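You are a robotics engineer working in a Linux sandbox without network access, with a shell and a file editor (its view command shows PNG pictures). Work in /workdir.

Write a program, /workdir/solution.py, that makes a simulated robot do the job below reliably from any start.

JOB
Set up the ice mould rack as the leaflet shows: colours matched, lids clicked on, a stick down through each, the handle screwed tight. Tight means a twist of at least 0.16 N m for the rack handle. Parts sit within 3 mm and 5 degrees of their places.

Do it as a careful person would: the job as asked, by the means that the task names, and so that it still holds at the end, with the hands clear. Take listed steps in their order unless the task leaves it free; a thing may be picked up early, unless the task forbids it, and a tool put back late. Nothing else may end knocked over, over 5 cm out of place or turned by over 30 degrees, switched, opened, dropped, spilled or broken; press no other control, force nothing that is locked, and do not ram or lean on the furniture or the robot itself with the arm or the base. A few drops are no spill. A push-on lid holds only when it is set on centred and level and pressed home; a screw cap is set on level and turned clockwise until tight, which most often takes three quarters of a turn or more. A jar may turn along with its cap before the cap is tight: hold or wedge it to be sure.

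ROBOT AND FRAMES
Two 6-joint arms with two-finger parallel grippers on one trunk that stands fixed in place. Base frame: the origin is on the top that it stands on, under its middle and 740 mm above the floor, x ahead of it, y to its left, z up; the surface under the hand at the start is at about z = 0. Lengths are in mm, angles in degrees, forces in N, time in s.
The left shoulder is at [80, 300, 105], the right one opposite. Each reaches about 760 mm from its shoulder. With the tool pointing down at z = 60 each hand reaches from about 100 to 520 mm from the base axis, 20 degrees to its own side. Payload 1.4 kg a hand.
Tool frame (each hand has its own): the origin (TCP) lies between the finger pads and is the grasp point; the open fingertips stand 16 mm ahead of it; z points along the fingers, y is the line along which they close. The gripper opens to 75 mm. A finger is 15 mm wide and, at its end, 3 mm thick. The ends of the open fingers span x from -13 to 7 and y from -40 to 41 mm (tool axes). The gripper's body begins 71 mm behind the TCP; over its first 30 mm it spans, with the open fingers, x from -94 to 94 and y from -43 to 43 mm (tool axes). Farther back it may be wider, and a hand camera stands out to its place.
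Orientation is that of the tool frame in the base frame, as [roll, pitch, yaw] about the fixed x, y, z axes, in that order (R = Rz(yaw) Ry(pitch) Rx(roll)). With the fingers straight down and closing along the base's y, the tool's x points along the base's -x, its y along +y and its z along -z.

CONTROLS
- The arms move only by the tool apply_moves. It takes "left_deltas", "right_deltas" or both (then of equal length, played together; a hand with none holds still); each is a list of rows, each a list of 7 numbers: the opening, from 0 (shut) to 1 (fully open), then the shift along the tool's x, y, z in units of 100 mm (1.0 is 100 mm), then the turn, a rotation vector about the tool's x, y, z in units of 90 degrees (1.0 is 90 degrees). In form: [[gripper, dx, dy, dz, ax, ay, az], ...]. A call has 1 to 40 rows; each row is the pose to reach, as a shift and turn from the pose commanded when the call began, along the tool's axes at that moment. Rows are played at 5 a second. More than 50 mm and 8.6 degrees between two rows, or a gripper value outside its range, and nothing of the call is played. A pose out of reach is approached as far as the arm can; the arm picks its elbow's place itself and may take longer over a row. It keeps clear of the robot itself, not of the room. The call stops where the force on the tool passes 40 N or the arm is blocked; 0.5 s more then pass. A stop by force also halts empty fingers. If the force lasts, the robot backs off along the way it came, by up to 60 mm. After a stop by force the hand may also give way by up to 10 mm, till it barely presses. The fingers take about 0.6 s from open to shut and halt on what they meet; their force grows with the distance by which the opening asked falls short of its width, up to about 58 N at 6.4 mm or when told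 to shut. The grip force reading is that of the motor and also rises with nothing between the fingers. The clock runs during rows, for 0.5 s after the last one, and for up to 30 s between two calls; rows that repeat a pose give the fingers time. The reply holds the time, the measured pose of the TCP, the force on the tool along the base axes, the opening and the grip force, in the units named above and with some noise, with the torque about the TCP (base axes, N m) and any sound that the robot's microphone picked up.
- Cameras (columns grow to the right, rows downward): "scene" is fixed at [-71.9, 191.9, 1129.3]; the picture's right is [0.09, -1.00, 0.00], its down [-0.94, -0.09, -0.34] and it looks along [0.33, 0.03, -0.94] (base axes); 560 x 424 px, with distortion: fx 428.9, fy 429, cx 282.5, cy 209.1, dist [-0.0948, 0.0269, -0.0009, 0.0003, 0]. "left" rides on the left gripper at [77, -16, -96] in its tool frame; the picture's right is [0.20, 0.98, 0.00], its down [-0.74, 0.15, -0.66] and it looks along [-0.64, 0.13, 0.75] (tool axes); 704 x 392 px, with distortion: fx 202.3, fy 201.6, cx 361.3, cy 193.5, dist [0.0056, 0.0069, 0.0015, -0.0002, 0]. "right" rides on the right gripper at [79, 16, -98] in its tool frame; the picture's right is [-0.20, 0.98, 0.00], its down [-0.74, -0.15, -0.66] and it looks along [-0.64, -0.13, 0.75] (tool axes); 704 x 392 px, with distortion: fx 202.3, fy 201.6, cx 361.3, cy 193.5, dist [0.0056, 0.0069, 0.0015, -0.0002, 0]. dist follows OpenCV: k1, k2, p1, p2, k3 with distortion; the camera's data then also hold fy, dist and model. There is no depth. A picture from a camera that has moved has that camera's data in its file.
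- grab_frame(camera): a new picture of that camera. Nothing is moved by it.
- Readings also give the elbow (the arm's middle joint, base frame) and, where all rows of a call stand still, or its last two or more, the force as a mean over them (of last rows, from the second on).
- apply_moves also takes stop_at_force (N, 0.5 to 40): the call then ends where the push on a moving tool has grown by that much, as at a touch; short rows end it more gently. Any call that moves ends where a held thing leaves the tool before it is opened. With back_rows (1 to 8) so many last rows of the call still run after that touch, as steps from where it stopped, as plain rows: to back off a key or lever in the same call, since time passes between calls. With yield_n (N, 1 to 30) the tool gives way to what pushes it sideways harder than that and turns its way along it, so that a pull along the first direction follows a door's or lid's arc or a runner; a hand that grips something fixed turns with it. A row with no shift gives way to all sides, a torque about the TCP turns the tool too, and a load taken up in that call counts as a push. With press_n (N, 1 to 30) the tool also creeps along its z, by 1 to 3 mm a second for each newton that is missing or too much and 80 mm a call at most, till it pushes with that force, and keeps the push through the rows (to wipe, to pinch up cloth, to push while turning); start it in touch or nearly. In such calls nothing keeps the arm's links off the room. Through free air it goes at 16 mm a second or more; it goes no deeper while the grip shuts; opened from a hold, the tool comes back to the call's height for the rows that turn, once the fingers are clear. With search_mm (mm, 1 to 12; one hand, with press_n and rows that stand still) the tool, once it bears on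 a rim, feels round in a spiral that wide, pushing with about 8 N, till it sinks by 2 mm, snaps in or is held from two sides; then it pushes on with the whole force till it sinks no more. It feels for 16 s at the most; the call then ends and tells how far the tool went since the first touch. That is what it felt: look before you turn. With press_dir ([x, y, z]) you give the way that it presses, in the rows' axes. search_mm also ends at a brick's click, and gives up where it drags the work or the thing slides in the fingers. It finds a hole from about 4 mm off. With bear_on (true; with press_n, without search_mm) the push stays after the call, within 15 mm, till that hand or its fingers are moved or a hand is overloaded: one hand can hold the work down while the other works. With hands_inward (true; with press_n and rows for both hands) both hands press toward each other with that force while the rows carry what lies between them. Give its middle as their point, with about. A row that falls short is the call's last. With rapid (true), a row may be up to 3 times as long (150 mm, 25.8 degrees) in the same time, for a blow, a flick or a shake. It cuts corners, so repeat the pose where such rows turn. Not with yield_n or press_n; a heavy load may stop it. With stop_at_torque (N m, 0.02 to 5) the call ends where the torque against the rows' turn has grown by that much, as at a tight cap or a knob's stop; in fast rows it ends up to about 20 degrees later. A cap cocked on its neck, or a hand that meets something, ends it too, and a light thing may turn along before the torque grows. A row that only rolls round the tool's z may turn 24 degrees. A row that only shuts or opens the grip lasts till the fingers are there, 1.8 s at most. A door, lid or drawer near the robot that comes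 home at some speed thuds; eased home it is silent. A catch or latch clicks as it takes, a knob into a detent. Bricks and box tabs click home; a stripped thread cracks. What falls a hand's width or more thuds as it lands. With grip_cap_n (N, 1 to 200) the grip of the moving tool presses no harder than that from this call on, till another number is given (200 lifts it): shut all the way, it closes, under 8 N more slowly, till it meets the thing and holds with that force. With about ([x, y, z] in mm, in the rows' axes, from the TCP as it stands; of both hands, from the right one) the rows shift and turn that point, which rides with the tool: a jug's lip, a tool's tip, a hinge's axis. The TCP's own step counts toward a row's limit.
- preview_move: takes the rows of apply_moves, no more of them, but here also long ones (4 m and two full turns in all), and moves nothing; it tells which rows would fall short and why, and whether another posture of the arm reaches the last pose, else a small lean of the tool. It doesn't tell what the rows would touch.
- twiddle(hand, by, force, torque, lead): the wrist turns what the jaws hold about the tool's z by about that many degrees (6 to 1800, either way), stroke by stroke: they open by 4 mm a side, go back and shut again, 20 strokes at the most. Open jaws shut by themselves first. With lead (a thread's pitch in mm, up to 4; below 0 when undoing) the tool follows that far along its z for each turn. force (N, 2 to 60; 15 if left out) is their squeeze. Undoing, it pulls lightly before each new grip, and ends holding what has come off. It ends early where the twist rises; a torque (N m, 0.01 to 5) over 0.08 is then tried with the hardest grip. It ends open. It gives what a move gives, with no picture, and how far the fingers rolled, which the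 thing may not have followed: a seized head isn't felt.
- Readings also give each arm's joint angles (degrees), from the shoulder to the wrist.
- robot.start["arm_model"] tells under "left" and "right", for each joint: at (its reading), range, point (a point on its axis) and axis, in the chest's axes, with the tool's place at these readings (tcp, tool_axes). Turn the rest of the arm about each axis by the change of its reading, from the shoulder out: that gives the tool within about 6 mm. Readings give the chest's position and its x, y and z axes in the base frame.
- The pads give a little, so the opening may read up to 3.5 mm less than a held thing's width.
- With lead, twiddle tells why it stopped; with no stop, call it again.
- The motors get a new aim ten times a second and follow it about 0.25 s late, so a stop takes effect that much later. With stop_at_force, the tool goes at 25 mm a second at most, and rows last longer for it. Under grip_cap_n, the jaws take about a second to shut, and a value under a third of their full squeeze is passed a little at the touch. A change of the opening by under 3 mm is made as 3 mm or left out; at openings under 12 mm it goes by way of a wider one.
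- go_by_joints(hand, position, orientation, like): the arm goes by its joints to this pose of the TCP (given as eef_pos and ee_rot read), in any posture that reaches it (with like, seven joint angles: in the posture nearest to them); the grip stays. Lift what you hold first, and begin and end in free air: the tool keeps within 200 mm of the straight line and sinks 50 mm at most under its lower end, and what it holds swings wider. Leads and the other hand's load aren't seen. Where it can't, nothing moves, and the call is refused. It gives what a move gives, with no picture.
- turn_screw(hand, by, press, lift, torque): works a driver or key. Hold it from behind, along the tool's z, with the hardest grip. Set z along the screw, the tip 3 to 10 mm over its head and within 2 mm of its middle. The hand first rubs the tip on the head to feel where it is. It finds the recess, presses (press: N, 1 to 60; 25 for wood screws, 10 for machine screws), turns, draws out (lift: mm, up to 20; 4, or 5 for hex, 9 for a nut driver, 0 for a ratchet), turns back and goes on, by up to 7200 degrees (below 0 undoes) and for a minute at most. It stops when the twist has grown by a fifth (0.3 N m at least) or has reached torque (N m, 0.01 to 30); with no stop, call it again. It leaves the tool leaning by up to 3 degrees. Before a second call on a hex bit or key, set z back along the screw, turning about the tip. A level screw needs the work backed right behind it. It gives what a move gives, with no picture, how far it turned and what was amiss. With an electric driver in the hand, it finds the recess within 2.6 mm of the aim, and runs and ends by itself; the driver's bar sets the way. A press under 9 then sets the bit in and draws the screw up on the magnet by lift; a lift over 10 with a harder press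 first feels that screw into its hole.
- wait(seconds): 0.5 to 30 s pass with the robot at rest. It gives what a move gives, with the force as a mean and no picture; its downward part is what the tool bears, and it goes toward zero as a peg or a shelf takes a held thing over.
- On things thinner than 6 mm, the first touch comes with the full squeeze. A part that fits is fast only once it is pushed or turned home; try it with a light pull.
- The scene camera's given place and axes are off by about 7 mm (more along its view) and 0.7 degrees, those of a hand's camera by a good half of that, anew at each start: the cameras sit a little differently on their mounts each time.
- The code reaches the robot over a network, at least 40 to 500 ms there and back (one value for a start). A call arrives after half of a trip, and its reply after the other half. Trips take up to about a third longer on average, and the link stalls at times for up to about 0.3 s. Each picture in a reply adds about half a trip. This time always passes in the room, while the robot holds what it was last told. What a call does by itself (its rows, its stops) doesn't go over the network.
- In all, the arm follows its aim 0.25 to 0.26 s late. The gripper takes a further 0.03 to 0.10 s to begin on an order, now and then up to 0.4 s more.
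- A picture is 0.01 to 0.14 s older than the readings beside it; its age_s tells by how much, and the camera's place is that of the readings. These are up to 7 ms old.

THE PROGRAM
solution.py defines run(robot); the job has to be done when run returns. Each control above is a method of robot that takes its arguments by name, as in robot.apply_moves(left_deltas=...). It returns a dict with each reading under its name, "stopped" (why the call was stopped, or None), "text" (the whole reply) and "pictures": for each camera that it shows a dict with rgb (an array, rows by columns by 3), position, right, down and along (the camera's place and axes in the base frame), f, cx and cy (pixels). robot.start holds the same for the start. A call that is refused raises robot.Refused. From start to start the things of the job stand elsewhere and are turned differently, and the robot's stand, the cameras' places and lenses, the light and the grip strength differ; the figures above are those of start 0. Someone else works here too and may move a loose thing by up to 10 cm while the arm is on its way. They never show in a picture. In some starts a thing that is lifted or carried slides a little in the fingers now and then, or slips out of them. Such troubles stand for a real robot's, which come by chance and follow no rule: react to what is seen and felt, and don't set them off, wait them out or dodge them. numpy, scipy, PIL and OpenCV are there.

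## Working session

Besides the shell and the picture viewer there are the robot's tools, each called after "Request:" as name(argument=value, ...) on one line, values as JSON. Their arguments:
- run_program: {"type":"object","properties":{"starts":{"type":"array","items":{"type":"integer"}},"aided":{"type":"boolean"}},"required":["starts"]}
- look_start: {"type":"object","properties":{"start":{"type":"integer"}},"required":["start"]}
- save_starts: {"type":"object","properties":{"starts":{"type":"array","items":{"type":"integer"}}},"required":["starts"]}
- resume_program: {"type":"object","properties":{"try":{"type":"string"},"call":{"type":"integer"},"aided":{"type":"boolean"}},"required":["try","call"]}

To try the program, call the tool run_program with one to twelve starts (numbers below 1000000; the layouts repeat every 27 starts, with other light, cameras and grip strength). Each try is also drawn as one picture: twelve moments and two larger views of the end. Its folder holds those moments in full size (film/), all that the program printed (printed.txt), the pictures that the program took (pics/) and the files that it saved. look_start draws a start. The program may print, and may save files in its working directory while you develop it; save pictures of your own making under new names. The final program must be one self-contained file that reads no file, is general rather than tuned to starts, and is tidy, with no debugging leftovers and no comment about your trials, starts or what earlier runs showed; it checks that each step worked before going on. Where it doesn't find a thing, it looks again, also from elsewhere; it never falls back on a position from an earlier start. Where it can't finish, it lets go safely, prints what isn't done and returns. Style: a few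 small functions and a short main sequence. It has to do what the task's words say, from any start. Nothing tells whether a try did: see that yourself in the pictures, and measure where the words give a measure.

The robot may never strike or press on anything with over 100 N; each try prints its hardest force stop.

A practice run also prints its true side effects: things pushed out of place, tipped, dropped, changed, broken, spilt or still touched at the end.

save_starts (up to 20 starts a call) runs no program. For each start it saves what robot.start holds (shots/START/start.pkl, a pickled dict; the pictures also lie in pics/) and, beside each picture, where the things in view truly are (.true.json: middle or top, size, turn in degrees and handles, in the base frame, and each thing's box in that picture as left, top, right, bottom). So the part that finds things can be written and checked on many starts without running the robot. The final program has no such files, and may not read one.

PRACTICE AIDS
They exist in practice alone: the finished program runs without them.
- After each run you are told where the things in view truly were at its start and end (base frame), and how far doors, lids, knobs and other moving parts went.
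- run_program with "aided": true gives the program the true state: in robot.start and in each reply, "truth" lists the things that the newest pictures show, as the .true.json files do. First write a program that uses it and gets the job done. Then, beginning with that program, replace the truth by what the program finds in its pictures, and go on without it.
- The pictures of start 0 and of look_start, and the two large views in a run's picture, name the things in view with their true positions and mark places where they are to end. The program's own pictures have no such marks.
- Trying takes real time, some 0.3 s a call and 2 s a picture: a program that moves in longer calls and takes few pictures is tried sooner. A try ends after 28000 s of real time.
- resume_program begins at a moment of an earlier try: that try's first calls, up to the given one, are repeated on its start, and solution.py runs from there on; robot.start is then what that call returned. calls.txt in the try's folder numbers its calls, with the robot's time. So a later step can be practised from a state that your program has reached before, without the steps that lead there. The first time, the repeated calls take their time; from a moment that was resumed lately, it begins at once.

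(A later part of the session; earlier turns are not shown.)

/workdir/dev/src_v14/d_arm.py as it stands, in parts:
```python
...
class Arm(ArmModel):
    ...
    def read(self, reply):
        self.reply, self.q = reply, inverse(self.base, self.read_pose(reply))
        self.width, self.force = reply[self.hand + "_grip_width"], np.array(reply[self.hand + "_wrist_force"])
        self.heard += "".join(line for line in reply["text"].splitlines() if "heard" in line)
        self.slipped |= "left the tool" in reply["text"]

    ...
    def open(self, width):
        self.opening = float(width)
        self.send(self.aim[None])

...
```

```bash
cd /workdir/dev && cat > /tmp/t.py <<'E'
import re,glob,numpy as np
for f in sorted(glob.glob('/workdir/runs/04[0123]_start*/out.txt')):
    L=open(f).read().split('\n'); g=None
    for i,l in enumerate(L):
        if 'choose handle' in l: g=l.split(']')[2].split(); z=l.split('[')[2].split(']')[0].split()[2]
        if 'hover handle' in l: hv=l.split('hover handle')[1]
        if g and ' shut ' in l:
            nxt=[x for x in L[i+1:i+7]]
            lost=any('LOST' in x for x in nxt); ih=[x for x in nxt if 'in hand' in x or 'swing' in x][:1]
            if lost or int(g[2]) not in (0,1): print(f.split('/')[3][-3:],l[1:].split()[0],g[1][0],g[2],'z',z,l.split('shut')[1].split(']')[0],'LOST' if lost else '',ih[0].split(']',1)[1][:50] if ih else '')
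            g=None
        if 'choose' in l and 'handle' not in l: g=None
E
python3 /tmp/t.py; awk '$1>=630 && $1<=636' ../runs/043_start180/moves.txt; sed -n 1,30p src/c_room.py
```

```text
155 635 l 1 z 24.  30.40 31 [ 0.3  1.2 -2.1 -0.2 -0.3 -0.2 LOST  swing -69.68 [150. 720.  -0.] 69.68 [ 78.8  -3.7 
155 700 l 3 z 16.1  30.00 31 [ 0.4 -1.2 -0.8  0.6 -0.1 -0.1   in hand [ 1.5  0.2 -2.9 -0.2 -3.5 -0.8] 0.74
156 686 l 7 z 16.5  30.60 31 [ 0.8  1.   0.4 -0.3  0.2 -0.    in hand [-1.6  0.   2.3  0.1 -2.7 -0.7] 0.97
157 633 l 3 z 15.8  30.40 31 [-0.2 -1.1  0.1  0.1 -0.1  0.1   in hand [-3.2  0.6  5.  -0.2 -2.9 -0. ] 0.79
160 636 l 14 z 15.7  8.10 8 [ 2.   0.9  2.   0.1  0.3 -0.3 LOST  in hand [-1.7 -0.2  2.  -0.6 -0.8 -1.5] 0
161 662 l 9 z 15.9  8.70 8 [-0.5  0.2 -0.1  0.1 -0.1  0.1 LOST 
161 683 l 6 z 15.9  30.90 31 [ 0.8 -0.8 -2.6  0.1 -0.2 -0.6   in hand [-2.1  0.6  2.8 -0.  -0.5  0.9] 0.58
162 685 l 3 z 15.8  30.80 31 [-0.8 -0.3  0.8  0.2 -0.2  0.3   in hand [-0.5  0.9  0.8 -0.2 -2.8  0.3] 0.61
163 829 l 11 z 17.1  9.00 8 [-0.2 -0.5 -2.   0.3 -0.2 -0.1   in hand [ 2.1  0.1  2.4 -0.1 -1.2 -1.5] 0
164 651 l 5 z 16.9  30.60 31 [-0.3 -2.5 -2.9  0.5 -0.1 -0.1   in hand [-4.4  0.2  3.6  0.1 -0.9  0.5] 0.87
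165 87 l 12 z 15.9  8.90 8 [-0.   0.4 -1.4 -0.3  0.   0.2   in hand [ 2.2  0.1 -3.9 -0.1  1.6 -0.1] 0
168 651 l 2 z 23.6  30.20 31 [ 0.3 -0.2  0.6 -0.  -0.  -0.1   in hand [-0.8  0.6  1.5 -0.1  0.2 -1.4] 0.75
169 681 l 7 z 16.2  30.90 31 [ 0.7 -1.3 -0.6 -0.  -0.2 -0.1   in hand [-0.8  0.3 -1.4 -0.1  0.3  0.3] 0.76
170 680 l 6 z 16.2  30.70 31 [ 0.1  1.3 -1.   0.1 -0.1 -0.1   in hand [ 0.1  0.2 -2.2 -0.1  0.2 -0.3] 0.86
171 686 r 2 z 16.  31.00 31 [ 1.9  1.6 -2.1 -0.3 -0.1  0.1   in hand [-2.9 -0.1  1.  -0.1 -2.6  1. ] 0.76
173 91 l 7 z 23.9  30.80 31 [ 0.7 -0.2 -0.5 -0.  -0.  -0.2   in hand [-1.8  0.4 -0.3 -0.1  1.2 -0.3] 0.80
174 679 l 4 z 15.9  30.80 31 [-0.9  1.5  0.9 -0.4  0.1 -0.2   in hand [-1.1 -0.9  1.1  0.9  1.6  1.1] 0.04
175 701 l 5 z 24.2  30.70 31 [-1.8  0.9 -2.4  0.1 -0.4 -0.6   in hand [-0.5  0.   0.3 -0.3 -2.5 -1. ] 0.61
177 671 l 7 z 15.9  30.80 31 [ 0.6 -0.  -1.7 -0.1 -0.  -0.3   in hand [-0.8  0.8  3.2  0.  -4.3 -1.1] 0.94
178 678 l 5 z 16.2  30.80 31 [-0.1  0.4 -0.5 -0.2 -0.2  0.2   in hand [-0.2  0.2 -3.1 -0.1  0.7 -0.2] 0.79
179 668 l 5 z 22.2  31.00 31 [-2.2 -0.5 -3.   0.3 -0.3  0.3 LOST 
179 689 l 5 z 21.9  30.70 31 [ 0.9  0.1  0.2  0.  -0.  -0.1   in hand [ 0.2  0.2 -3.4  0.5  1.   1.5] 0.76
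180 631 l 5 z 24.2  30.80 31 [-1.1  0.5 -0.5 -0.1  0.   0.  LOST  in hand [-1.2  0.1 -0.2  0.7  4.8  1.9] 0.80
180 655 l 5 z 23.9  30.50 31 [-1.6 -0.3 -1.4 -0.2 -0.   0.1   in hand [-0.7  0.3 -0.   0.3  0.1  1.2] 0.78
181 630 l 3 z 17.7  30.80 31 [-0.3 -1.9 -2.2 -0.2 -0.  -0.    in hand [-2.1 -0.5  3.6  0.4  3.9  1.5] 0.66
182 725 l 3 z 17.9  30.80 31 [-1.3 -0.8 -0.   0.1 -0.2 -0.1   in hand [-1.1 -0.1  3.8  0.  -0.9  0.2] 0.81
183 665 l 11 z 16.2  9.00 10 [-1.1 -0.   0.9 -0.1 -0.1 -0.1   in hand [ 1.6 -0.2 -2.2  0.1 -2.8 -0.1] 0
184 624 l 3 z 16.  30.80 31 [-0.3 -1.1 -2.5 -0.   0.1 -0.1   in hand [-3.7  0.4  4.7  0.3 -2.4  1.6] 0.72
186 672 l 5 z 21.1  30.80 31 [ 0.5  0.4 -0.5  0.2 -0.1  0.1   in hand [ 0.1 -0.1 -3.4 -0.1 -0.2 -0.3] 0.83
187 707 l 14 z 15.7  8.80 10 [-0.6 -2.3 -2.4 -0.  -0.   0.1   in hand [-2.5 -0.2  2.5  0.   0.8 -0.1] 0
188 679 l 9 z 17.2  9.10 10 [-1.9  0.4 -2.1 -0.2 -0.1  0.2   in hand [ 0.3 -0.2 -0.2 -0.   1.  -0.2] 0.74
189 676 l 3 z 15.9  30.70 31 [-1.   0.2 -2.3  0.2 -0.3  0.2   in hand [ 0.4  0.5 -0.4 -0.2 -4.2 -0.5] 0.70
190 665 l 13 z 19.7  9.10 10 [-0.7  0.7  0.4  0.2 -0.1  0.1   in hand [ 2.2 -0.4  1.3  0.2  1.2 -0.4] 0
191 671 l 5 z 16.9  30.60 31 [-1.   1.1 -0.9  0.1  0.1 -0.2   in hand [-1.8  0.1  2.5 -0.1 -1.1 -0.3] 0.81
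630 l 1 [359.5 574.2  35. ] q [-42.   28.9   0.   87.9  50.8  84.8 -24.6] F [1.3 0.5 0.5] w 50.1
631 l 3 [359.2 574.   34.2] q [-42.1  28.9   0.   88.   50.7  84.8 -24.6] F [ 0.1 -0.9  1.6] w 30.8
632 l 3 [360.  573.8  60.7] q [-41.9  28.5   0.   82.5  57.3  84.8 -24.7] F [-0.5  0.7 -1.3] w 30.8
634 l 23 [324.8 564.4  93. ] q [-45.   21.9   0.   84.8  62.   89.9  -0.1] F [1.1 0.9 0.5] w 0.0
635 l 1 [324.8 564.4  93. ] q [-45.   21.9   0.   84.8  62.   89.9  -0.1] F [ 0.4  0.  -0.2] w 0.0
636 l 1 [325.  564.2  93. ] q [-44.9  21.9   0.   84.8  62.   89.9  -0.1] F [0.2 0.2 0.1] w 17.1


# ---------------------------------------------------------------- what stands in the way

# A solid is a box with rounded upright edges, given in the axes of the thing that it belongs to:
# half its length, half its width, the rounding's radius at its foot and at its top, its foot and its top.
MAST = [(shift(0, 0, 0), solid) for solid in ((0, 0, 52, 52, 0, 60), (0, 0, 30, 30, 60, 260), (0, 0, 55, 55, 260, 900))]
BOARD = 8.0  # the thickness of the boards on the table


def beads(*knots, count):
    """Balls (x, y, z, radius) evenly along each stretch between these."""
    return np.vstack([np.linspace(a, b, count, endpoint=False) for a, b in zip(knots, knots[1:])] + [knots[-1:]])


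FINGER = np.vstack([beads((tip, 1.5, 14.5, 1.5), (waist, 4, -7, 4), (root, 14, -55, 13), count=4)
                    for tip, waist, root in ((3.5, 3, -4), (0.5, -6, -18), (-2.5, -15, -32), (-5.5, -24, -46))]
                   + [beads((-62, 15, -64, 15), (-80, 15, -64, 15), count=1)])
BODY = np.vstack([beads((-79, y, -79, 21), (-13, y, -79, 21), count=3) for y in (-32, -11, 11, 32)]
                 + [beads((-44, 0, -110, 36), (-44, 0, -180, 38), count=3), [(-84, 0, -112, 28)]])
CAMERA = beads((86, 17, -106, 32), (60, 14, -130, 20), (-5, 0, -135, 20), count=2)


# The hand as the robot sees it when it stops it short of the arm's own base and upper arm: three balls on a finger, and the rest.
GUARD = np.array([(1, 2, 5, 27), (-4, 15, -60, 33), (-43, 1, -58, 46),
                  (91, -16, -110, 29), (83, -30, -110, 28), (-27, 2, -79, 61), (-49, -1, -173, 53), (38, -9, -114, 24)], float)


def moved_balls(T, balls):
    centres = apply(T, balls[:, :3])
```

```bash
cd /workdir/dev; ls; wc -l src/*.py; cat src/n_job.py
```

```text
a.png
b.png
b.sh
cal0.py
cal1.py
cal2.py
e0.py
e1.py
e10.py
e11.py
e12.py
e13.py
e14.py
e15.py
e16.py
e17.py
e18.py
e19.py
e2.py
e20.py
e21.py
e22.py
e23.py
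e24.py
e25.py
e26.py
e3.py
e4.py
e5.py
e6.py
e7.py
e8.py
e9.py
ed.py
fit.pkl
fit2.pkl
fr.py
ft.sh
guard.pkl
gx.pkl
h.py
kin.py
m.py
mot.py
o1.txt
o2.txt
obs.pkl
parts0.pkl
prevB.pkl
r.sh
recal.pkl
release.py
selfx.pkl
sheet.py
sheet0.png
sheet1.png
sheet2.png
sheet3.png
sheet4.png
sm.sh
sol_035.py
sol_037.py
src
src_v1
src_v10
src_v11
src_v12
src_v13
src_v14
src_v2
src_v3
src_v4
src_v5
src_v6
src_v7
src_v8
src_v9
sticks.pkl
sticks2.pkl
sticks3.pkl
strips.pkl
t0.py
t1.py
t10.py
t100.py
t101.py
t102.py
t103.py
t104.py
t105.py
t106.py
t107.py
t108.py
t109.py
t11.py
t110.py
t111.py
t112.py
t113.py
t114.py
t115.py
t116.py
t117.py
t118.py
t119.py
t12.py
t120.py
t121.py
t122.py
t123.py
t124.py
t125.py
t126.py
t127.py
t128.py
t129.py
t13.py
t130.py
t14.py
t15.py
t16.py
t17.py
t18.py
t19.py
t2.py
t20.py
t21.py
t22.py
t23.py
t24.py
t25.py
t26.py
t27.py
t28.py
t29.py
t3.py
t30.py
t31.py
t32.py
t33.py
t34.py
t35.py
t36.py
t37.py
t38.py
t39.py
t4.py
t40.py
t41.py
t42.py
t43.py
t44.py
t45.py
t46.py
t47.py
t48.py
t49.py
t5.py
t50.py
t51.py
t52.py
t53.py
t54.py
t55.py
t56.py
t57.py
t58.py
t59.py
t6.py
t60.py
t61.py
t62.py
t63.py
t64.py
t65.py
t66.py
t67.py
t68.py
t69.py
t7.py
t70.py
t71.py
t72.py
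t73.py
t74.py
t75.py
t76.py
t77.py
t78.py
t8.py
t80.py
t81.py
t82.py
t83.py
t84.py
t85.py
t86.py
t87.py
t88.py
t89.py
t9.py
t90.py
t91.py
t92.py
t93.py
t94.py
t95.py
t96.py
t97.py
t98.py
tr.py
v.sh
ws.py
x_dev.py
x_mot.py
   196 src/a_geo.py
   200 src/b_view.py
    81 src/c_room.py
   242 src/d_arm.py
    63 src/e_plan.py
   422 src/f_things.py
   129 src/g_find.py
    66 src/h_table.py
   146 src/k_scene.py
    90 src/l_survey.py
   112 src/m_ways.py
   607 src/n_job.py
  2354 total


# ---------------------------------------------------------------- taking a part

def look_again(scene):
    """Looks over all the table for the parts that are missing."""
    scene.sweeps += 1
    views = [view for arm in scene.workers for view in sweep(scene, arm, DICE.uniform(-15, 15))]
    scene.update_holder(views)
    scene.update_parts(views, (PURPLE, ORANGE, GREEN, STEEL))
    log('swept', ' | '.join(f'{p} {p.middle.round().astype(int)} t{p.tilt:.0f} {p.score:.2f}' for p in scene.loose(scene.due())))


def relocate(scene, part, views):
    """Finds the things anew that lie round the place where a loose part was."""
    if isinstance(part, Stick):
        return look_again(scene)
    scene.update_parts(views, [part.colour], part.middle)
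    log('relocated', ' | '.join(f'{p} {p.middle.round().astype(int)} t{p.tilt:.0f} {p.score:.2f}' for p in scene.loose() if p.colour == part.colour))


def watch(scene, arm, view):
    """Makes sure that the loose parts near by are still where they were."""
    for part in scene.loose((Mould, Lid, Handle)):
        if part.score > SURE and np.linalg.norm((part.middle - view.tool[:3, 3])[:2]) < 220 and part is not arm.held and not part.checked:
            part.others = Obstacles(scene.solids(part))
            colouring = part.colouring(view)
            if colouring is not None and colouring < 0.1 and all(np.linalg.norm(part.middle - spot) > 20 for spot in scene.doubted):
                scene.doubted.append(part.middle)
                log('gone', part, part.middle, colouring)
                relocate(scene, part, [view] + scene.look_round(arm, part.middle))
                raise Trouble(f"the {part} seemed to be gone")


def sight(scene, part, view, *options):
    """Fits a loose part to a picture, a stick by way of its holder, and tells how well it matches."""
    if part not in scene.contents(scene.holder):
        return scene.examine(part, [view], *options)
    score = scene.examine(scene.holder, [view])
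    scene.examine(part, [view], None, (3, 2))
    return score


def check(scene, arm, part, R=None):
    """Looks at a loose part from near by, and all round it if it is not as expected."""
    azimuth = heading(part.middle - arm.base)
    if isinstance(part, Stick) and R is not None:
        R = leaning(azimuth, 10, wrap(heading(part.place[:3, 1]) - azimuth, 180))
    R = leaning(azimuth, 10) if R is None else R
    view, before = scene.look_at(arm, apply(part.place, part.focus * Z), R, part=part), part.place
    part.score = sight(scene, part, view)
    log('check', part, part.middle, part.tilt, part.score)
    enough = 0.65 - 0.07 * min(part.looks, 3)
    if part.score <= min(enough, 0.5):
        part.place, views = before, [view] + scene.look_round(arm, part.middle)
        part.score = 0 if isinstance(part, Stick) else scene.examine(part, views)
        log('check again', part, part.middle, part.tilt, part.score)
        if part.score <= enough:
            part.looks += 1
            return relocate(scene, part, views)
        view = max(views, key=part.agreement)
    part.checked = True
    part.orient(view)
    scene.table.forget(Obstacles(part.solids()))
    watch(scene, arm, view)


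def pick(scene, arm, part, grasp, tool):
    """Takes a part and lifts it."""
    grip, part.checked = inv(tool) @ part.place, False
    scene.go(arm, up(part.rises[0]) @ tool)
    view, before = arm.look(), part.place
    score = sight(scene, part, view, np.minimum(part.freedom(), [4, 4, 1.5, 1.5, 1.5, 4]), (5, 3, 2), None, -9)
    log('hover', part, gap(before, part.place), score)
    if score < 0.25:
        part.place = before
        if part.colouring(view) is not None:
            raise Trouble(f"the {part} is not where it was")
    if isinstance(part, Stick):  # seen edge-on, its distance shows badly
        farther = gap(before, part.place)[0]
        part.place = part.place @ shift((np.clip(0.4 * farther, -1.5, 1.5) - farther) * X)
    tool, out = part.place @ inv(grip), pull(scene, part)
    arm.straight(up(8) @ tool)
    arm.settle(up(8) @ tool)
    arm.straight(up(-2 * isinstance(part, Lid)) @ tool, free=False)
    arm.shut(grasp.squeeze)
    log('shut', arm.width, grasp.width, gap(arm.tool, tool), arm.force)
    if isinstance(part, Lid) and abs(arm.width + grasp.width - 30.5) < 3.5:
        grip = grip @ pose(spin(Z, 90))
    elif abs(arm.width - grasp.width + 1) > 3.5 or arm.width < 0.6:
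        arm.open(grasp.opening)
        arm.straight(up(part.rises[0]) @ arm.tool)
        if isinstance(part, Stick):
            look_again(scene)
        raise Trouble(f"the {part} was not caught")
    arm.held, arm.slipped, arm.grip = part, False, nudged(np.eye(4), gap(arm.tool, tool) * (1, 0, not isinstance(part, Lid), 0, 1, 0)) @ grip
    if out.any():
        arm.straight(shift(out + 3 * Z) @ tool, free=False)
    arm.straight(shift(out + part.rises[0] * Z) @ tool)


def follow_slide(scene, arm, view):
    """Where the held stick seems to have slid in the fingers, looks at it against two more backgrounds, and takes the middle one of the three."""
    stick = arm.held
    if slide := stick.slide(view):
        slides = [slide]
        for side in (-25, 25):
            scene.go(arm, shift(15 * Z + side * view.tool[:3, 1]) @ view.tool)
            slides.append(stick.slide(arm.look()))
        log('slides', slides)
        arm.grip = arm.grip @ up(-np.median(slides))
        stick.place = view.tool @ arm.grip
        scene.go(arm, view.tool)


def feel_grip(scene, arm, view, share=1.0):
    """Corrects where the held part sits in the fingers, trying wide turns and slides where a small correction does not fit."""
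    part = arm.held
    old = arm.grip  # dbg
    if isinstance(part, Stick) and not part.misses:
        follow_slide(scene, arm, view)
    score = scene.examine(part, [view], np.multiply(part.slip, share), (8, 5, 3, 2), view.tool)
    if score < 0.45:
        fitted = part.place
        part.search(view, view.tool @ pose(spin(Y, np.arange(-40, 41, 2)), np.outer(range(-12, 7, 3), arm.grip[:3, 2])[:, None]).reshape(-1, 4, 4) @ arm.grip)
        wide = scene.examine(part, [view], part.slip, (5, 3, 2), view.tool)
        log('wide', score, wide, gap(np.eye(4), inv(view.tool) @ part.place @ inv(old)))
        if wide < score + 0.2:
            part.place = fitted
    arm.grip = inv(view.tool) @ part.place
    log('in hand', gap(np.eye(4), arm.grip @ inv(old)), score)


def let_go(arm, place):
    part, arm.held = arm.held, None
    part.place, part.oriented, part.misses = place, False, 0
    arm.push((0, 0, 0), 0)
    arm.open(min(arm.width + 17, 75))
    with suppress(Trouble):
        arm.straight(up(part.rises[0]) @ arm.tool)


def touch_down(scene, arm, tool):
    """Brings the held part down on the table, after a look at the spot."""
    part = arm.held
    watch(scene, arm, scene.look_at(arm, (tool @ arm.grip)[:3, 3], tool[:3, :3], 150))
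    scene.go(arm, up(part.rises[0]) @ tool)
    arm.straight(up(-2) @ tool, free=False, mm=7)
    log('touch down', part, (tool @ arm.grip)[:3, 3], gap(arm.tool, tool), arm.force)


def plan_swing(scene, arm):
    """Tool poses that swing round the knob of the held handle while its foot stands on the table, or None."""
    knob, lean, share = apply(arm.grip, KNOB * Z), lean_of(arm.grip), np.linspace(0, 1, 9)
    grips = pinch(KNOB, 0, lean + (-22 - lean) * share) @ shift(-knob)
    spots = np.reshape([spot for spot in free_spots(scene, arm.held, 25) if not spot[2] and spot[0] > 20], (-1, 1, 1, 1, 3))
    tilts = np.outer((-4, 0, 4), 1 - share) - 4 * share
    tools = (pose(spin(Z, ANY_WAY)[:, None, None] @ spin(Y, tilts), spots) @ grips).reshape(-1, len(share), 4, 4)
    q = arm.joints_for(np.concatenate([tools, up(25) @ tools[:, ::8]], 1))
    tools, q = (column[slack(q).min(1) > 4] for column in (tools, q))
    room = arm.room(q[:, :9:4], scene.obstacles(arm), arm.width).min(1) if len(tools) else np.zeros(1)
    if room.max() < 4:
        return None
    q, ahead = q[:, 0], tools[:, 0, 2, 2]
    cost = 4 * ramp(room, 16, 4) + 99 * (room < 4) + abs(q[:, 4:]).sum(1) / 60 + ramp(abs(q[:, 2] - 105), 35, 70) + abs(q[:, 0] - arm.q[0]) / 300 - 6 * ahead
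    cost += 2 * ramp(arm.own_room(q, arm.width, arm.carried), 50, 10) + np.minimum(shunning(tools[:, 0], arm.held.failures), 9)
    log('swing', lean, (tools[cost.argmin(), 0] @ arm.grip)[:3, 3], tilt_of(tools[cost.argmin(), 0] @ pose(DOWN)), q[cost.argmin()], room[cost.argmin()])
    return tools[cost.argmin()]


def swing(scene, arm, tools):
    """Stands the handle on the table, swings the loosened fingers round its knob till they hold it from above, and looks how they do."""
    part, knob = arm.held, apply(arm.grip, KNOB * Z)
    part.failures.append(tools[0])
    touch_down(scene, arm, tools[0])
    arm.push(knob, 5)
    arm.shut(13)
    tools = shift((arm.tool @ arm.grip - tools[0] @ arm.grip)[:3, 3]) @ tools
    log('stands', apply(arm.tool, arm.grip[:3, 3]), arm.force)
    sunk = 0
    with suppress(NoWay):
        for tool in tools:
            arm.send(along([arm.aim, arm.loaded(arm.joints_for(up(-sunk) @ tool), knob, 7)], 12, 3))
            sunk = (apply(tool, knob) - apply(arm.tool, knob))[2]
            log('   swung', apply(arm.tool, knob) - apply(tool, knob), arm.force, arm.width)
            if sunk > 10:
                break
    arm.shut(part.squeeze)
    standing = arm.tool
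    arm.straight(up(25) @ standing)
    view = arm.look()
    x, lean = grid(range(-9, 10, 3), range(-90, 10)).reshape(-1, 2).T
    places = standing @ shift(np.outer(x, X) + knob) @ inv(pinch(KNOB, 0, lean))
    sink = places[:, 2, 3] - 7 * np.hypot(places[:, 0, 2], places[:, 1, 2])
    part.search(view, view.tool @ inv(standing) @ (shift(np.outer(-sink, Z)) @ places)[abs(sink) < 16])
    log('found', lean_of(inv(view.tool) @ part.place), apply(inv(view.tool) @ part.place, 105 * Z))
    scene.examine(part, [view], part.slip, (5, 3, 2, 2), view.tool)
    arm.grip = inv(view.tool) @ part.place
    log('fitted', lean_of(arm.grip), apply(arm.grip, 105 * Z), arm.grip[:3, 3])


def upright(scene, arm):
    """Gets the knob of the held handle into the fingers from above. One that keeps missing the stud is stood on the table and looked at again."""
    part = arm.held
    for again in (part.misses == 6, False):
        if -76 < lean_of(arm.grip) < 30 and (again or not part.goes_home(arm.grip, arm.width)) and (tools := plan_swing(scene, arm)) is not None:
            swing(scene, arm, tools)


# ---------------------------------------------------------------- putting a part in the rack

FACE = 18  # the steps of a stroke from one of the knob's ten faces to the next
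BESIDE = 38.0  # how far along the rack from the stud its top is bare, with the most room between the lids
OVERSHOT = 2.1  # how much farther from the camera the socket is made out than it is
TRIES = np.array([(0, 0), (0, 0), (3, 0), (-3, 0), (0, 2.3), (0, -2.3), (0, 0), (6, 0), (-6, 0)])  # where to aim after so many misses, along the tool's x and y


def track_rack(scene, arm, view):
    """Corrects where the rack is, and looks round for it if it is not there."""
    old = scene.rack.place  # dbg
    score = scene.examine(scene.rack, [view])
    log('rack', gap(old, scene.rack.place), score)
    if score < 0.3:
        tops = [80 * (hole in scene.seated(Lid)) or 74 * (hole in scene.seated(Mould)) for hole in range(6)]
        views = scene.look_round(arm, scene.rack.middle)
        scene.move(scene.rack, max((search_rack(view, tops) for view in views), key=lambda found: found[0])[1])
        scene.examine(scene.rack, views)
        raise Trouble("the rack has been moved")


def hover(scene, arm, tool):
    """Brings the held part over the place of its release; a stick or the handle so that the camera has its foot against something plain."""
    over = up(arm.held.rises[1]) @ tool
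    if isinstance(arm.held, Handle):
        return scene.go(arm, shift(BESIDE * arm.side * scene.rack.place[:3, 1]) @ over)
    if isinstance(arm.held, Stick):
        foot, eye = apply(over, [arm.grip[:3, 3], arm.mount()[:3, 3]])
        back = (foot - eye) * (1, 1, 0) * (foot[2] - Lid.seat - Lid.rim[1]) / (foot - eye)[2]
        for side in np.array([-17, 17]) * arm.side * (-1) ** arm.held.misses:
            with suppress(NoWay):
                return scene.go(arm, shift(back + side * unit(over[:3, 1] * (1, 1, 0))) @ over)
    scene.go(arm, over)


def aim_at(scene, arm, hole, tool):
    """Brings the held part over a hole, looks at both, and gives the tool's pose for the part's release there."""
    part, grip = arm.held, arm.grip
    turned = scene.rack.place[:3, :3].T @ (tool @ grip)[:3, :3]
    hover(scene, arm, tool)
    view = arm.look()
    old = scene.rack.place  # dbg
    score = scene.examine(scene.rack, [view], [3, 3, 0.01, 0.01, 0.01, 0.7], (4, 3, 2))
    log('rack near', gap(old, scene.rack.place), score)
    if score < 0.3:
        raise Trouble("the rack is not where it was")
    feel_grip(scene, arm, view, 0.4 if isinstance(part, Handle) else 1)
    if np.linalg.norm(gap(grip, arm.grip)[3:]) > 8:
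        raise Trouble(f"the {part} has turned in the fingers")
< truncated lines 488-508 >
...arange(touch + 7, end - 9, -5):
        arm.straight(up(height) @ aim, free=False)
        log('   fed', height, apply(arm.tool, foot) - spot * (1, 1, 0), arm.force)
        if foot_height(arm) < end or foot_height(arm) > max(last - 2.6, height + 4):
            break
        last = foot_height(arm)
        if last > touch + 1:
            aim = shift(0.7 * (spot - apply(arm.tool, foot)) * (1, 1, 0)) @ aim
    return foot_height(arm) < end


def put_mould(scene, arm, tool):
    if not feed(arm, tool, Rack.centre, Rack.centre - 8):
        return False
    arm.straight(tool, free=False, mm=7)
    return foot_height(arm) < Mould.release + 6


def hook(scene, arm, tool):
    """Tilts the held lid, hooks its skirt over the mould's rim, and levels it."""
    foot = apply(tool, arm.grip[:3, 3])
    stages = ((14, 6, 20), (14, 6, 8), (14, -3.5, 7), (0, -2.5, 4), (0, 0, -2))
    ways = np.array([[shift(foot + aside * way + rise * Z) @ pose(spin(np.cross(Z, way), tilt)) @ shift(-foot) @ tool for tilt, aside, rise in stages]
                     for way in circle(1, n=8)])
    q = arm.joints_for(ways[:, :3])
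    under = [mould for mould in scene.seated(Mould).values() if np.linalg.norm((mould.middle - foot)[:2]) < 10]
    spare = np.minimum(slack(q), arm.room(q, scene.obstacles(arm, *under), arm.width) + 3).min(1)
    if spare.max() < 0.5:
        return feed(arm, tool, Lid.seat + 4, Lid.seat)
    first, *rest = ways[(np.minimum(spare, 5) + DICE.uniform(0, 1, len(ways)) - 9 * (spare < 0.5)).argmax()]
    arm.straight(first)
    arm.settle(first, arm.grip[:3, 3])
    for T in rest:
        arm.straight(T, free=False, mm=4)
    log('hooked', apply(arm.tool, arm.grip[:3, 3]) - foot, arm.force, spare.round())


def put_lid(scene, arm, tool):
    """Sets a lid on its mould and presses it till it clicks."""
    foot, arm.heard = arm.grip[:3, 3], ""
    hook(scene, arm, tool)
    for newtons in range(8, 39, 6):
        if "snap" in arm.heard or arm.force[2] > 33 or not -20 < foot_height(arm) - Lid.seat < 3.5:
            break
        arm.push(foot, newtons)
    log('pressed', newtons, apply(arm.tool, foot) - apply(tool, foot), arm.force)
    return "snap" in arm.heard


def put_stick(scene, arm, tool):
    """Feeds a stick into its slot, and lets it slide down till the fingers shut on nothing above it."""
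    if not feed(arm, tool, Lid.seat + Lid.height, Stick.release + 5):
        if (longer := foot_height(arm) - Lid.seat - Lid.height) > 1:
            arm.grip = arm.grip @ up(-min(longer + 1, 12))
        return False
    opening = arm.width + 15
    for _ in range(5):
        arm.open(opening)
        arm.straight(up(max(Stick.seat + Stick.height + 20 - arm.tool[2, 3], 0)) @ arm.tool)
        arm.shut(arm.squeeze)
        log('slid', arm.width)
        if arm.width < 0.6:
            break
        arm.straight(up(-12) @ arm.tool, free=False)
    return True


def stroke(arm, tool, knob):
    """The joint angles, two degrees apart, of the longest clockwise stroke about the knob that passes this tool pose; and where it does."""
    axis = shift(*apply(tool, knob)[:2], 0)
    q = arm.joints_for(axis @ pose(spin(Z, np.arange(180, -181, -2))) @ inv(axis) @ tool)
    free = np.r_[(slack(q[:-1]) > 2) & (abs(np.diff(q, axis=0)).max(1) < 12) & (arm.own_room(q[:-1], 46) > 6), False]
    first = last = 90
    while free[last + 1] and last < 144:
        last += 1
    while first and free[first - 1] and last - first < 90:
        first -= 1
    log('strokes', first, last)
    return q[first:last + 1], 90 - first


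def tighten(arm, tool):
    """Screws the handle down stroke by stroke, bearing on it so that the rack stays put. Tells whether it has got tight."""
    knob = apply(arm.grip, KNOB * Z)
    q, at = stroke(arm, tool, knob)
    turned = careful = snug = 0
    for _ in range(40):
        twist = 0
        with suppress(Trouble):
            while at < len(q) - 1 and twist < TIGHT and snug < 30:
                step = min(1 if turned < careful else 6, len(q) - 1 - at)
                at, turned = at + step, turned + 2 * step
                arm.send(along([arm.aim, arm.loaded(q[at] + np.clip(8 * (q[at] - arm.q), -arm.PLAY, arm.PLAY), knob, 9)], 25, 7))
                twist = arm.reply[arm.hand + "_ft_torque"][2]
                careful, snug = turned + 30 if twist > 0.16 else careful, snug + 2 * step if twist > 0.24 else 0
                if twist > 0.16 or at == len(q) - 1:  # dbg
                    log('turn', turned, twist, rotvec(arm.tool[:3, :3] @ arm.tool_at(arm.aim)[:3, :3].T)[2], apply(arm.tool, knob) - apply(tool, knob), arm.force, arm.width)
        tight, snug = twist >= TIGHT or snug >= 30, 0
        if (tight and turned > 360) or turned > 2500:
            return tight
        arm.push(knob, 0)
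        arm.open(46)
        back = at % FACE if at >= FACE else 0
        arm.follow(q[back:at + 1:3][::-1], free=False)
        arm.shut(Handle.squeeze)
        at, arm.slipped = back, False
        if arm.width < 20:
            raise Trouble("the handle has not stayed on the stud")
    return False


def put_handle(scene, arm, tool):
    """Sets the handle's socket on the stud, and screws it tight."""
    tool = shift(OVERSHOT * unit((tool @ (arm.grip - arm.mount()))[:3, 3] * (1, 1, 0))) @ tool
    feed(arm, tool, Rack.stud_top - 1, Handle.seat - 1)
    log('on stud', foot_height(arm), truths(scene.rack.middle))
    if abs(foot_height(arm) - Handle.release) > 3.5:
        return False
    arm.held.tight = tighten(arm, up(foot_height(arm) - Handle.release) @ tool)
    return True


def shown_seated(scene, part, views):
    """Whether the pictures show a part at its place in the rack."""
    seat, score = part.place, scene.examine(part, views, [1.5, 1.5, 2, 1, 1, 0.01])
    log('PLACED', part, part.hole, gap(seat, part.place), score, truths(part.middle))
    part.place = seat
    return score > 0.5


def confirm(scene, arm, part):
    """Makes sure by sight that a part is where it has been put in the rack."""
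    if not shown_seated(scene, part, [scene.look_at(arm, apply(part.place, part.height * Z), arm.tool[:3, :3])]):
        if not shown_seated(scene, part, views := scene.look_round(arm, part.middle)):
            look_for(scene, part, views)
            raise Trouble(f"the {part} is not in its place")


def look_for(scene, part, views):
    """Finds a part that has got away: a mould or a stick may have fallen into its place."""
    part.hole, lost = None, part.place
    for hole in scene.free_holes(part) if isinstance(part, (Mould, Stick)) and type(part) is scene.due() else ():
        part.hole, part.place = hole, scene.rack.seat_for(hole, part.seat)
        if np.linalg.norm((part.place - lost)[:2, 3]) < 30 and shown_seated(scene, part, views):
            return
    scene.things.remove(part)
    scene.update_parts(views, [part.colour], lost[:3, 3])


@contextmanager
def bound_for(part, tool):
    """Notes a tool pose that turns out to be out of the arm's way, so that another one is chosen."""
    try:
        yield
    except NoWay:
        part.failures.append(tool)
        raise


def deliver(scene, arm, wanted):
    """Puts the held part in the rack, or on the table for another grip."""
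    part = arm.held
    if type(part) is scene.due() is Handle and arm.width > 20 and np.isfinite(home_costs(scene, part, [6])[0, scene.workers.index(arm), 0]):
        upright(scene, arm)
    hole, tool = destination(scene, arm, wanted)
    if hole is not None:
        with bound_for(part, tool):
            view = scene.look_at(arm, (scene.rack.middle + scene.rack.seat_for(hole, 48)[:3, 3]) / 2, tool[:3, :3], 140)
        track_rack(scene, arm, view)
    else:
        view = arm.look()
    feel_grip(scene, arm, view)
    hole, tool = destination(scene, arm, hole)
    log('deliver', part, hole, arm.joints_for(tool))
    with bound_for(part, tool):
        if hole is None:
            touch_down(scene, arm, tool)
            return let_go(arm, tool @ arm.grip)
        tool = aim_at(scene, arm, hole, tool)
        if not {Mould: put_mould, Lid: put_lid, Stick: put_stick, Handle: put_handle}[type(part)](scene, arm, tool):
            part.misses += 1
            arm.straight(up(part.release + part.rises[1] - foot_height(arm)) @ arm.tool)
            raise Trouble(f"the {part} did not go in")
    part.hole = hole
    let_go(arm, up(part.seat - part.release) @ tool @ arm.grip)
    if not isinstance(part, Handle):
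        confirm(scene, arm, part)


def set_aside(scene, arm):
    """Lets go of the held part on a free spot of the table: at rest if the grip allows that, else as low as it does."""
    tools = []
    with suppress(Trouble):
        tools.append(destination(scene, arm, None, home=False)[1])
    for spot in free_spots(scene, arm.held, 42):
        tool = pose(leaning(heading(spot - arm.base), 0), spot)
        balls = moved_balls(tool, np.r_[arm.carried, FINGER])
        tools.append(up(spot[2] - (balls[:, 2] - balls[:, 3]).min() + 3) @ tool)
    for tool in tools:
        with suppress(NoWay):
            touch_down(scene, arm, tool)
            return let_go(arm, tool @ arm.grip)


# ---------------------------------------------------------------- the job

FAULTS = (Trouble, ValueError, LookupError)  # the last two come from pictures that show too little to reckon with


def draw_aside(scene, part):
    """Draws the rack by its stud a little away from a part that lies half under it."""
    rack = scene.rack
    side = apply(inv(rack.place), part.middle)[:2] / rack.bulk[0][:2]
    away = -rack.place[:3, abs(side).argmax()] * np.sign(side[abs(side).argmax()])
    others = np.vstack([moved_balls(other.place, other.balls) for other in scene.loose() if other is not part] + [(0, 0, 0, 52)])
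    rooms = Obstacles(rack.solids()).apart(moved_balls(pose(p=np.outer(range(42 - scene.drawn), -away)), others))
    drag = away * np.cumprod(rooms[1:] >= min(rooms[0], 3)).sum()
    ways = [(*accesses(arm, [rack.by_stud], rack.place, [0 * Z, 30 * Z, drag, drag + 30 * Z], scene.obstacles(arm, rack)), arm) for arm in scene.workers]
    cost, (tool,), arm = min(ways, key=lambda way: way[0])
    log('draw', part, drag, cost, arm.hand)
    scene.drawn += max(int(np.linalg.norm(drag)), 15)
    if np.isfinite(cost) and drag.any():
        arm.opening, before = rack.by_stud.opening, rack.place
        track_rack(scene, arm, scene.look_at(arm, rack.middle, tool[:3, :3]))
        tool = rack.place @ inv(before) @ tool
        scene.go(arm, up(30) @ tool)
        arm.straight(tool, free=False)
        arm.shut(rack.by_stud.squeeze)
        start = arm.tool
        arm.haul(shift(drag) @ start)
        log('drawn', arm.width, gap(arm.tool, shift(drag) @ tool), arm.force)
        scene.move(rack, shift((arm.tool - start)[:3, 3] * (1, 1, 0)) @ rack.place)
        arm.push((0, 0, 0), 0)
        arm.open(rack.by_stud.opening)
        arm.straight(up(30) @ arm.tool)
        track_rack(scene, arm, scene.look_at(arm, rack.middle, tool[:3, :3]))
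        check(scene, arm, part)


def advance(scene):
    """Takes one step toward having the parts that are due in the rack, after freeing those that lie in it."""
    scene.daring, racked = 0, Obstacles(scene.rack.solids())
    for part in scene.loose(Plastic):
        if part.score > SURE and scene.drawn < 30 and part.middle[2] < 35 and racked.distance(part.middle, 30) < 22:
            if not np.isfinite(grasp_costs(scene, part, [part.place])).any():
                return draw_aside(scene, part)
    wanted = [part for part in scene.loose((Lid, Handle)) if ill_placed(scene, part)][:1] or [part for part in scene.loose(scene.due()) if scene.free_holes(part)]
    sure = [part for part in wanted if part.score > SURE or part.checked]
    unchecked = sorted((part for part in wanted if not part.checked and part.looks < 3), key=lambda part: part.looks - part.score)
    way = choose(scene, sure) if sure else None
    if way is None and unchecked:
        part = unchecked[0]
        part.looks += 1
        return check(scene, sorted(scene.workers, key=lambda arm: np.linalg.norm(part.middle - arm.base))[-(part.looks == 2)], part)
    if way is None and sure:
        scene.daring = 4
        way = choose(scene, sure)
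    if way is None:
        log('no way', *[f'{p} {p.middle}' for p in sure])
        return look_again(scene)
    part, arm, grasp, hole = way
    log('choose', part, part.middle, part.tilt, arm.hand, part.grasps.index(grasp), hole)
    tool = reach(scene, arm, part, part.place, part.rises[0], [grasp])[1][0]
    part.failures.append(tool)
    arm.opening = grasp.opening
    if part.checked:
        pick(scene, arm, part, grasp, tool)
        deliver(scene, arm, hole)
    else:
        check(scene, arm, part, tool[:3, :3])
        part.failures.pop()


def recover(scene):
    """Makes sure of what the hands hold after something has gone wrong, and looks for what they have lost."""
    for arm in scene.workers:
        if arm.held and not arm.slipped:
            arm.shut(arm.squeeze)
        if arm.held and (arm.slipped or arm.width < 0.6):
            part, spot = arm.held, arm.tool[:3, 3]
            log('LOST', part, spot, arm.width)
            let_go(arm, arm.tool @ arm.grip)
            look_for(scene, part, scene.look_round(arm, spot))


def assemble(scene):
    """Puts all the parts in the rack, in the leaflet's order."""
    done = vain = 0
    while scene.due() and vain < 24 and scene.sweeps < 4:
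        checkpoint(scene)
        try:
            holding = [arm for arm in scene.workers if arm.held]
            deliver(scene, holding[0], None) if holding else advance(scene)
        except FAULTS:
            log('TROUBLE', trouble_text())
            vain += 1
            with suppress(*FAULTS):
                recover(scene)
        vain += 1
        if done < (count := len(scene.things) - len(scene.loose(Thing))):
            done, vain, scene.sweeps = count, 0, 0


def retire(scene):
    """Leaves what a hand still holds on the table, takes the hands clear, and tells what is not done."""
    for arm in scene.workers:
        with suppress(*FAULTS):
            if arm.held:
                set_aside(scene, arm)
        with suppress(*FAULTS):
            scene.park(arm)
    missing = [f"{count - len(scene.seated(kind))} x {kind.__name__.lower()}" for kind, count in JOB.items() if len(scene.seated(kind)) < count]
    missing += ["tightening the handle" for handle in scene.seated(Handle).values() if not handle.tight]
    print("Not done: " + ", ".join(missing) if missing else "The rack is set up.")


def run(robot):
    robot = Spy(robot)  # dbg
    scene = Scene(robot)
    try:
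        survey(scene)
        brief(scene)  # dbg
        assemble(scene)
    except FAULTS as fault:
        log('FAULT', trouble_text())
        print(f"Stopped: {fault}.")
    checkpoint(scene)
    retire(scene)
    log('ALL DONE' if scene.due() is None else 'GAVE UP')
```

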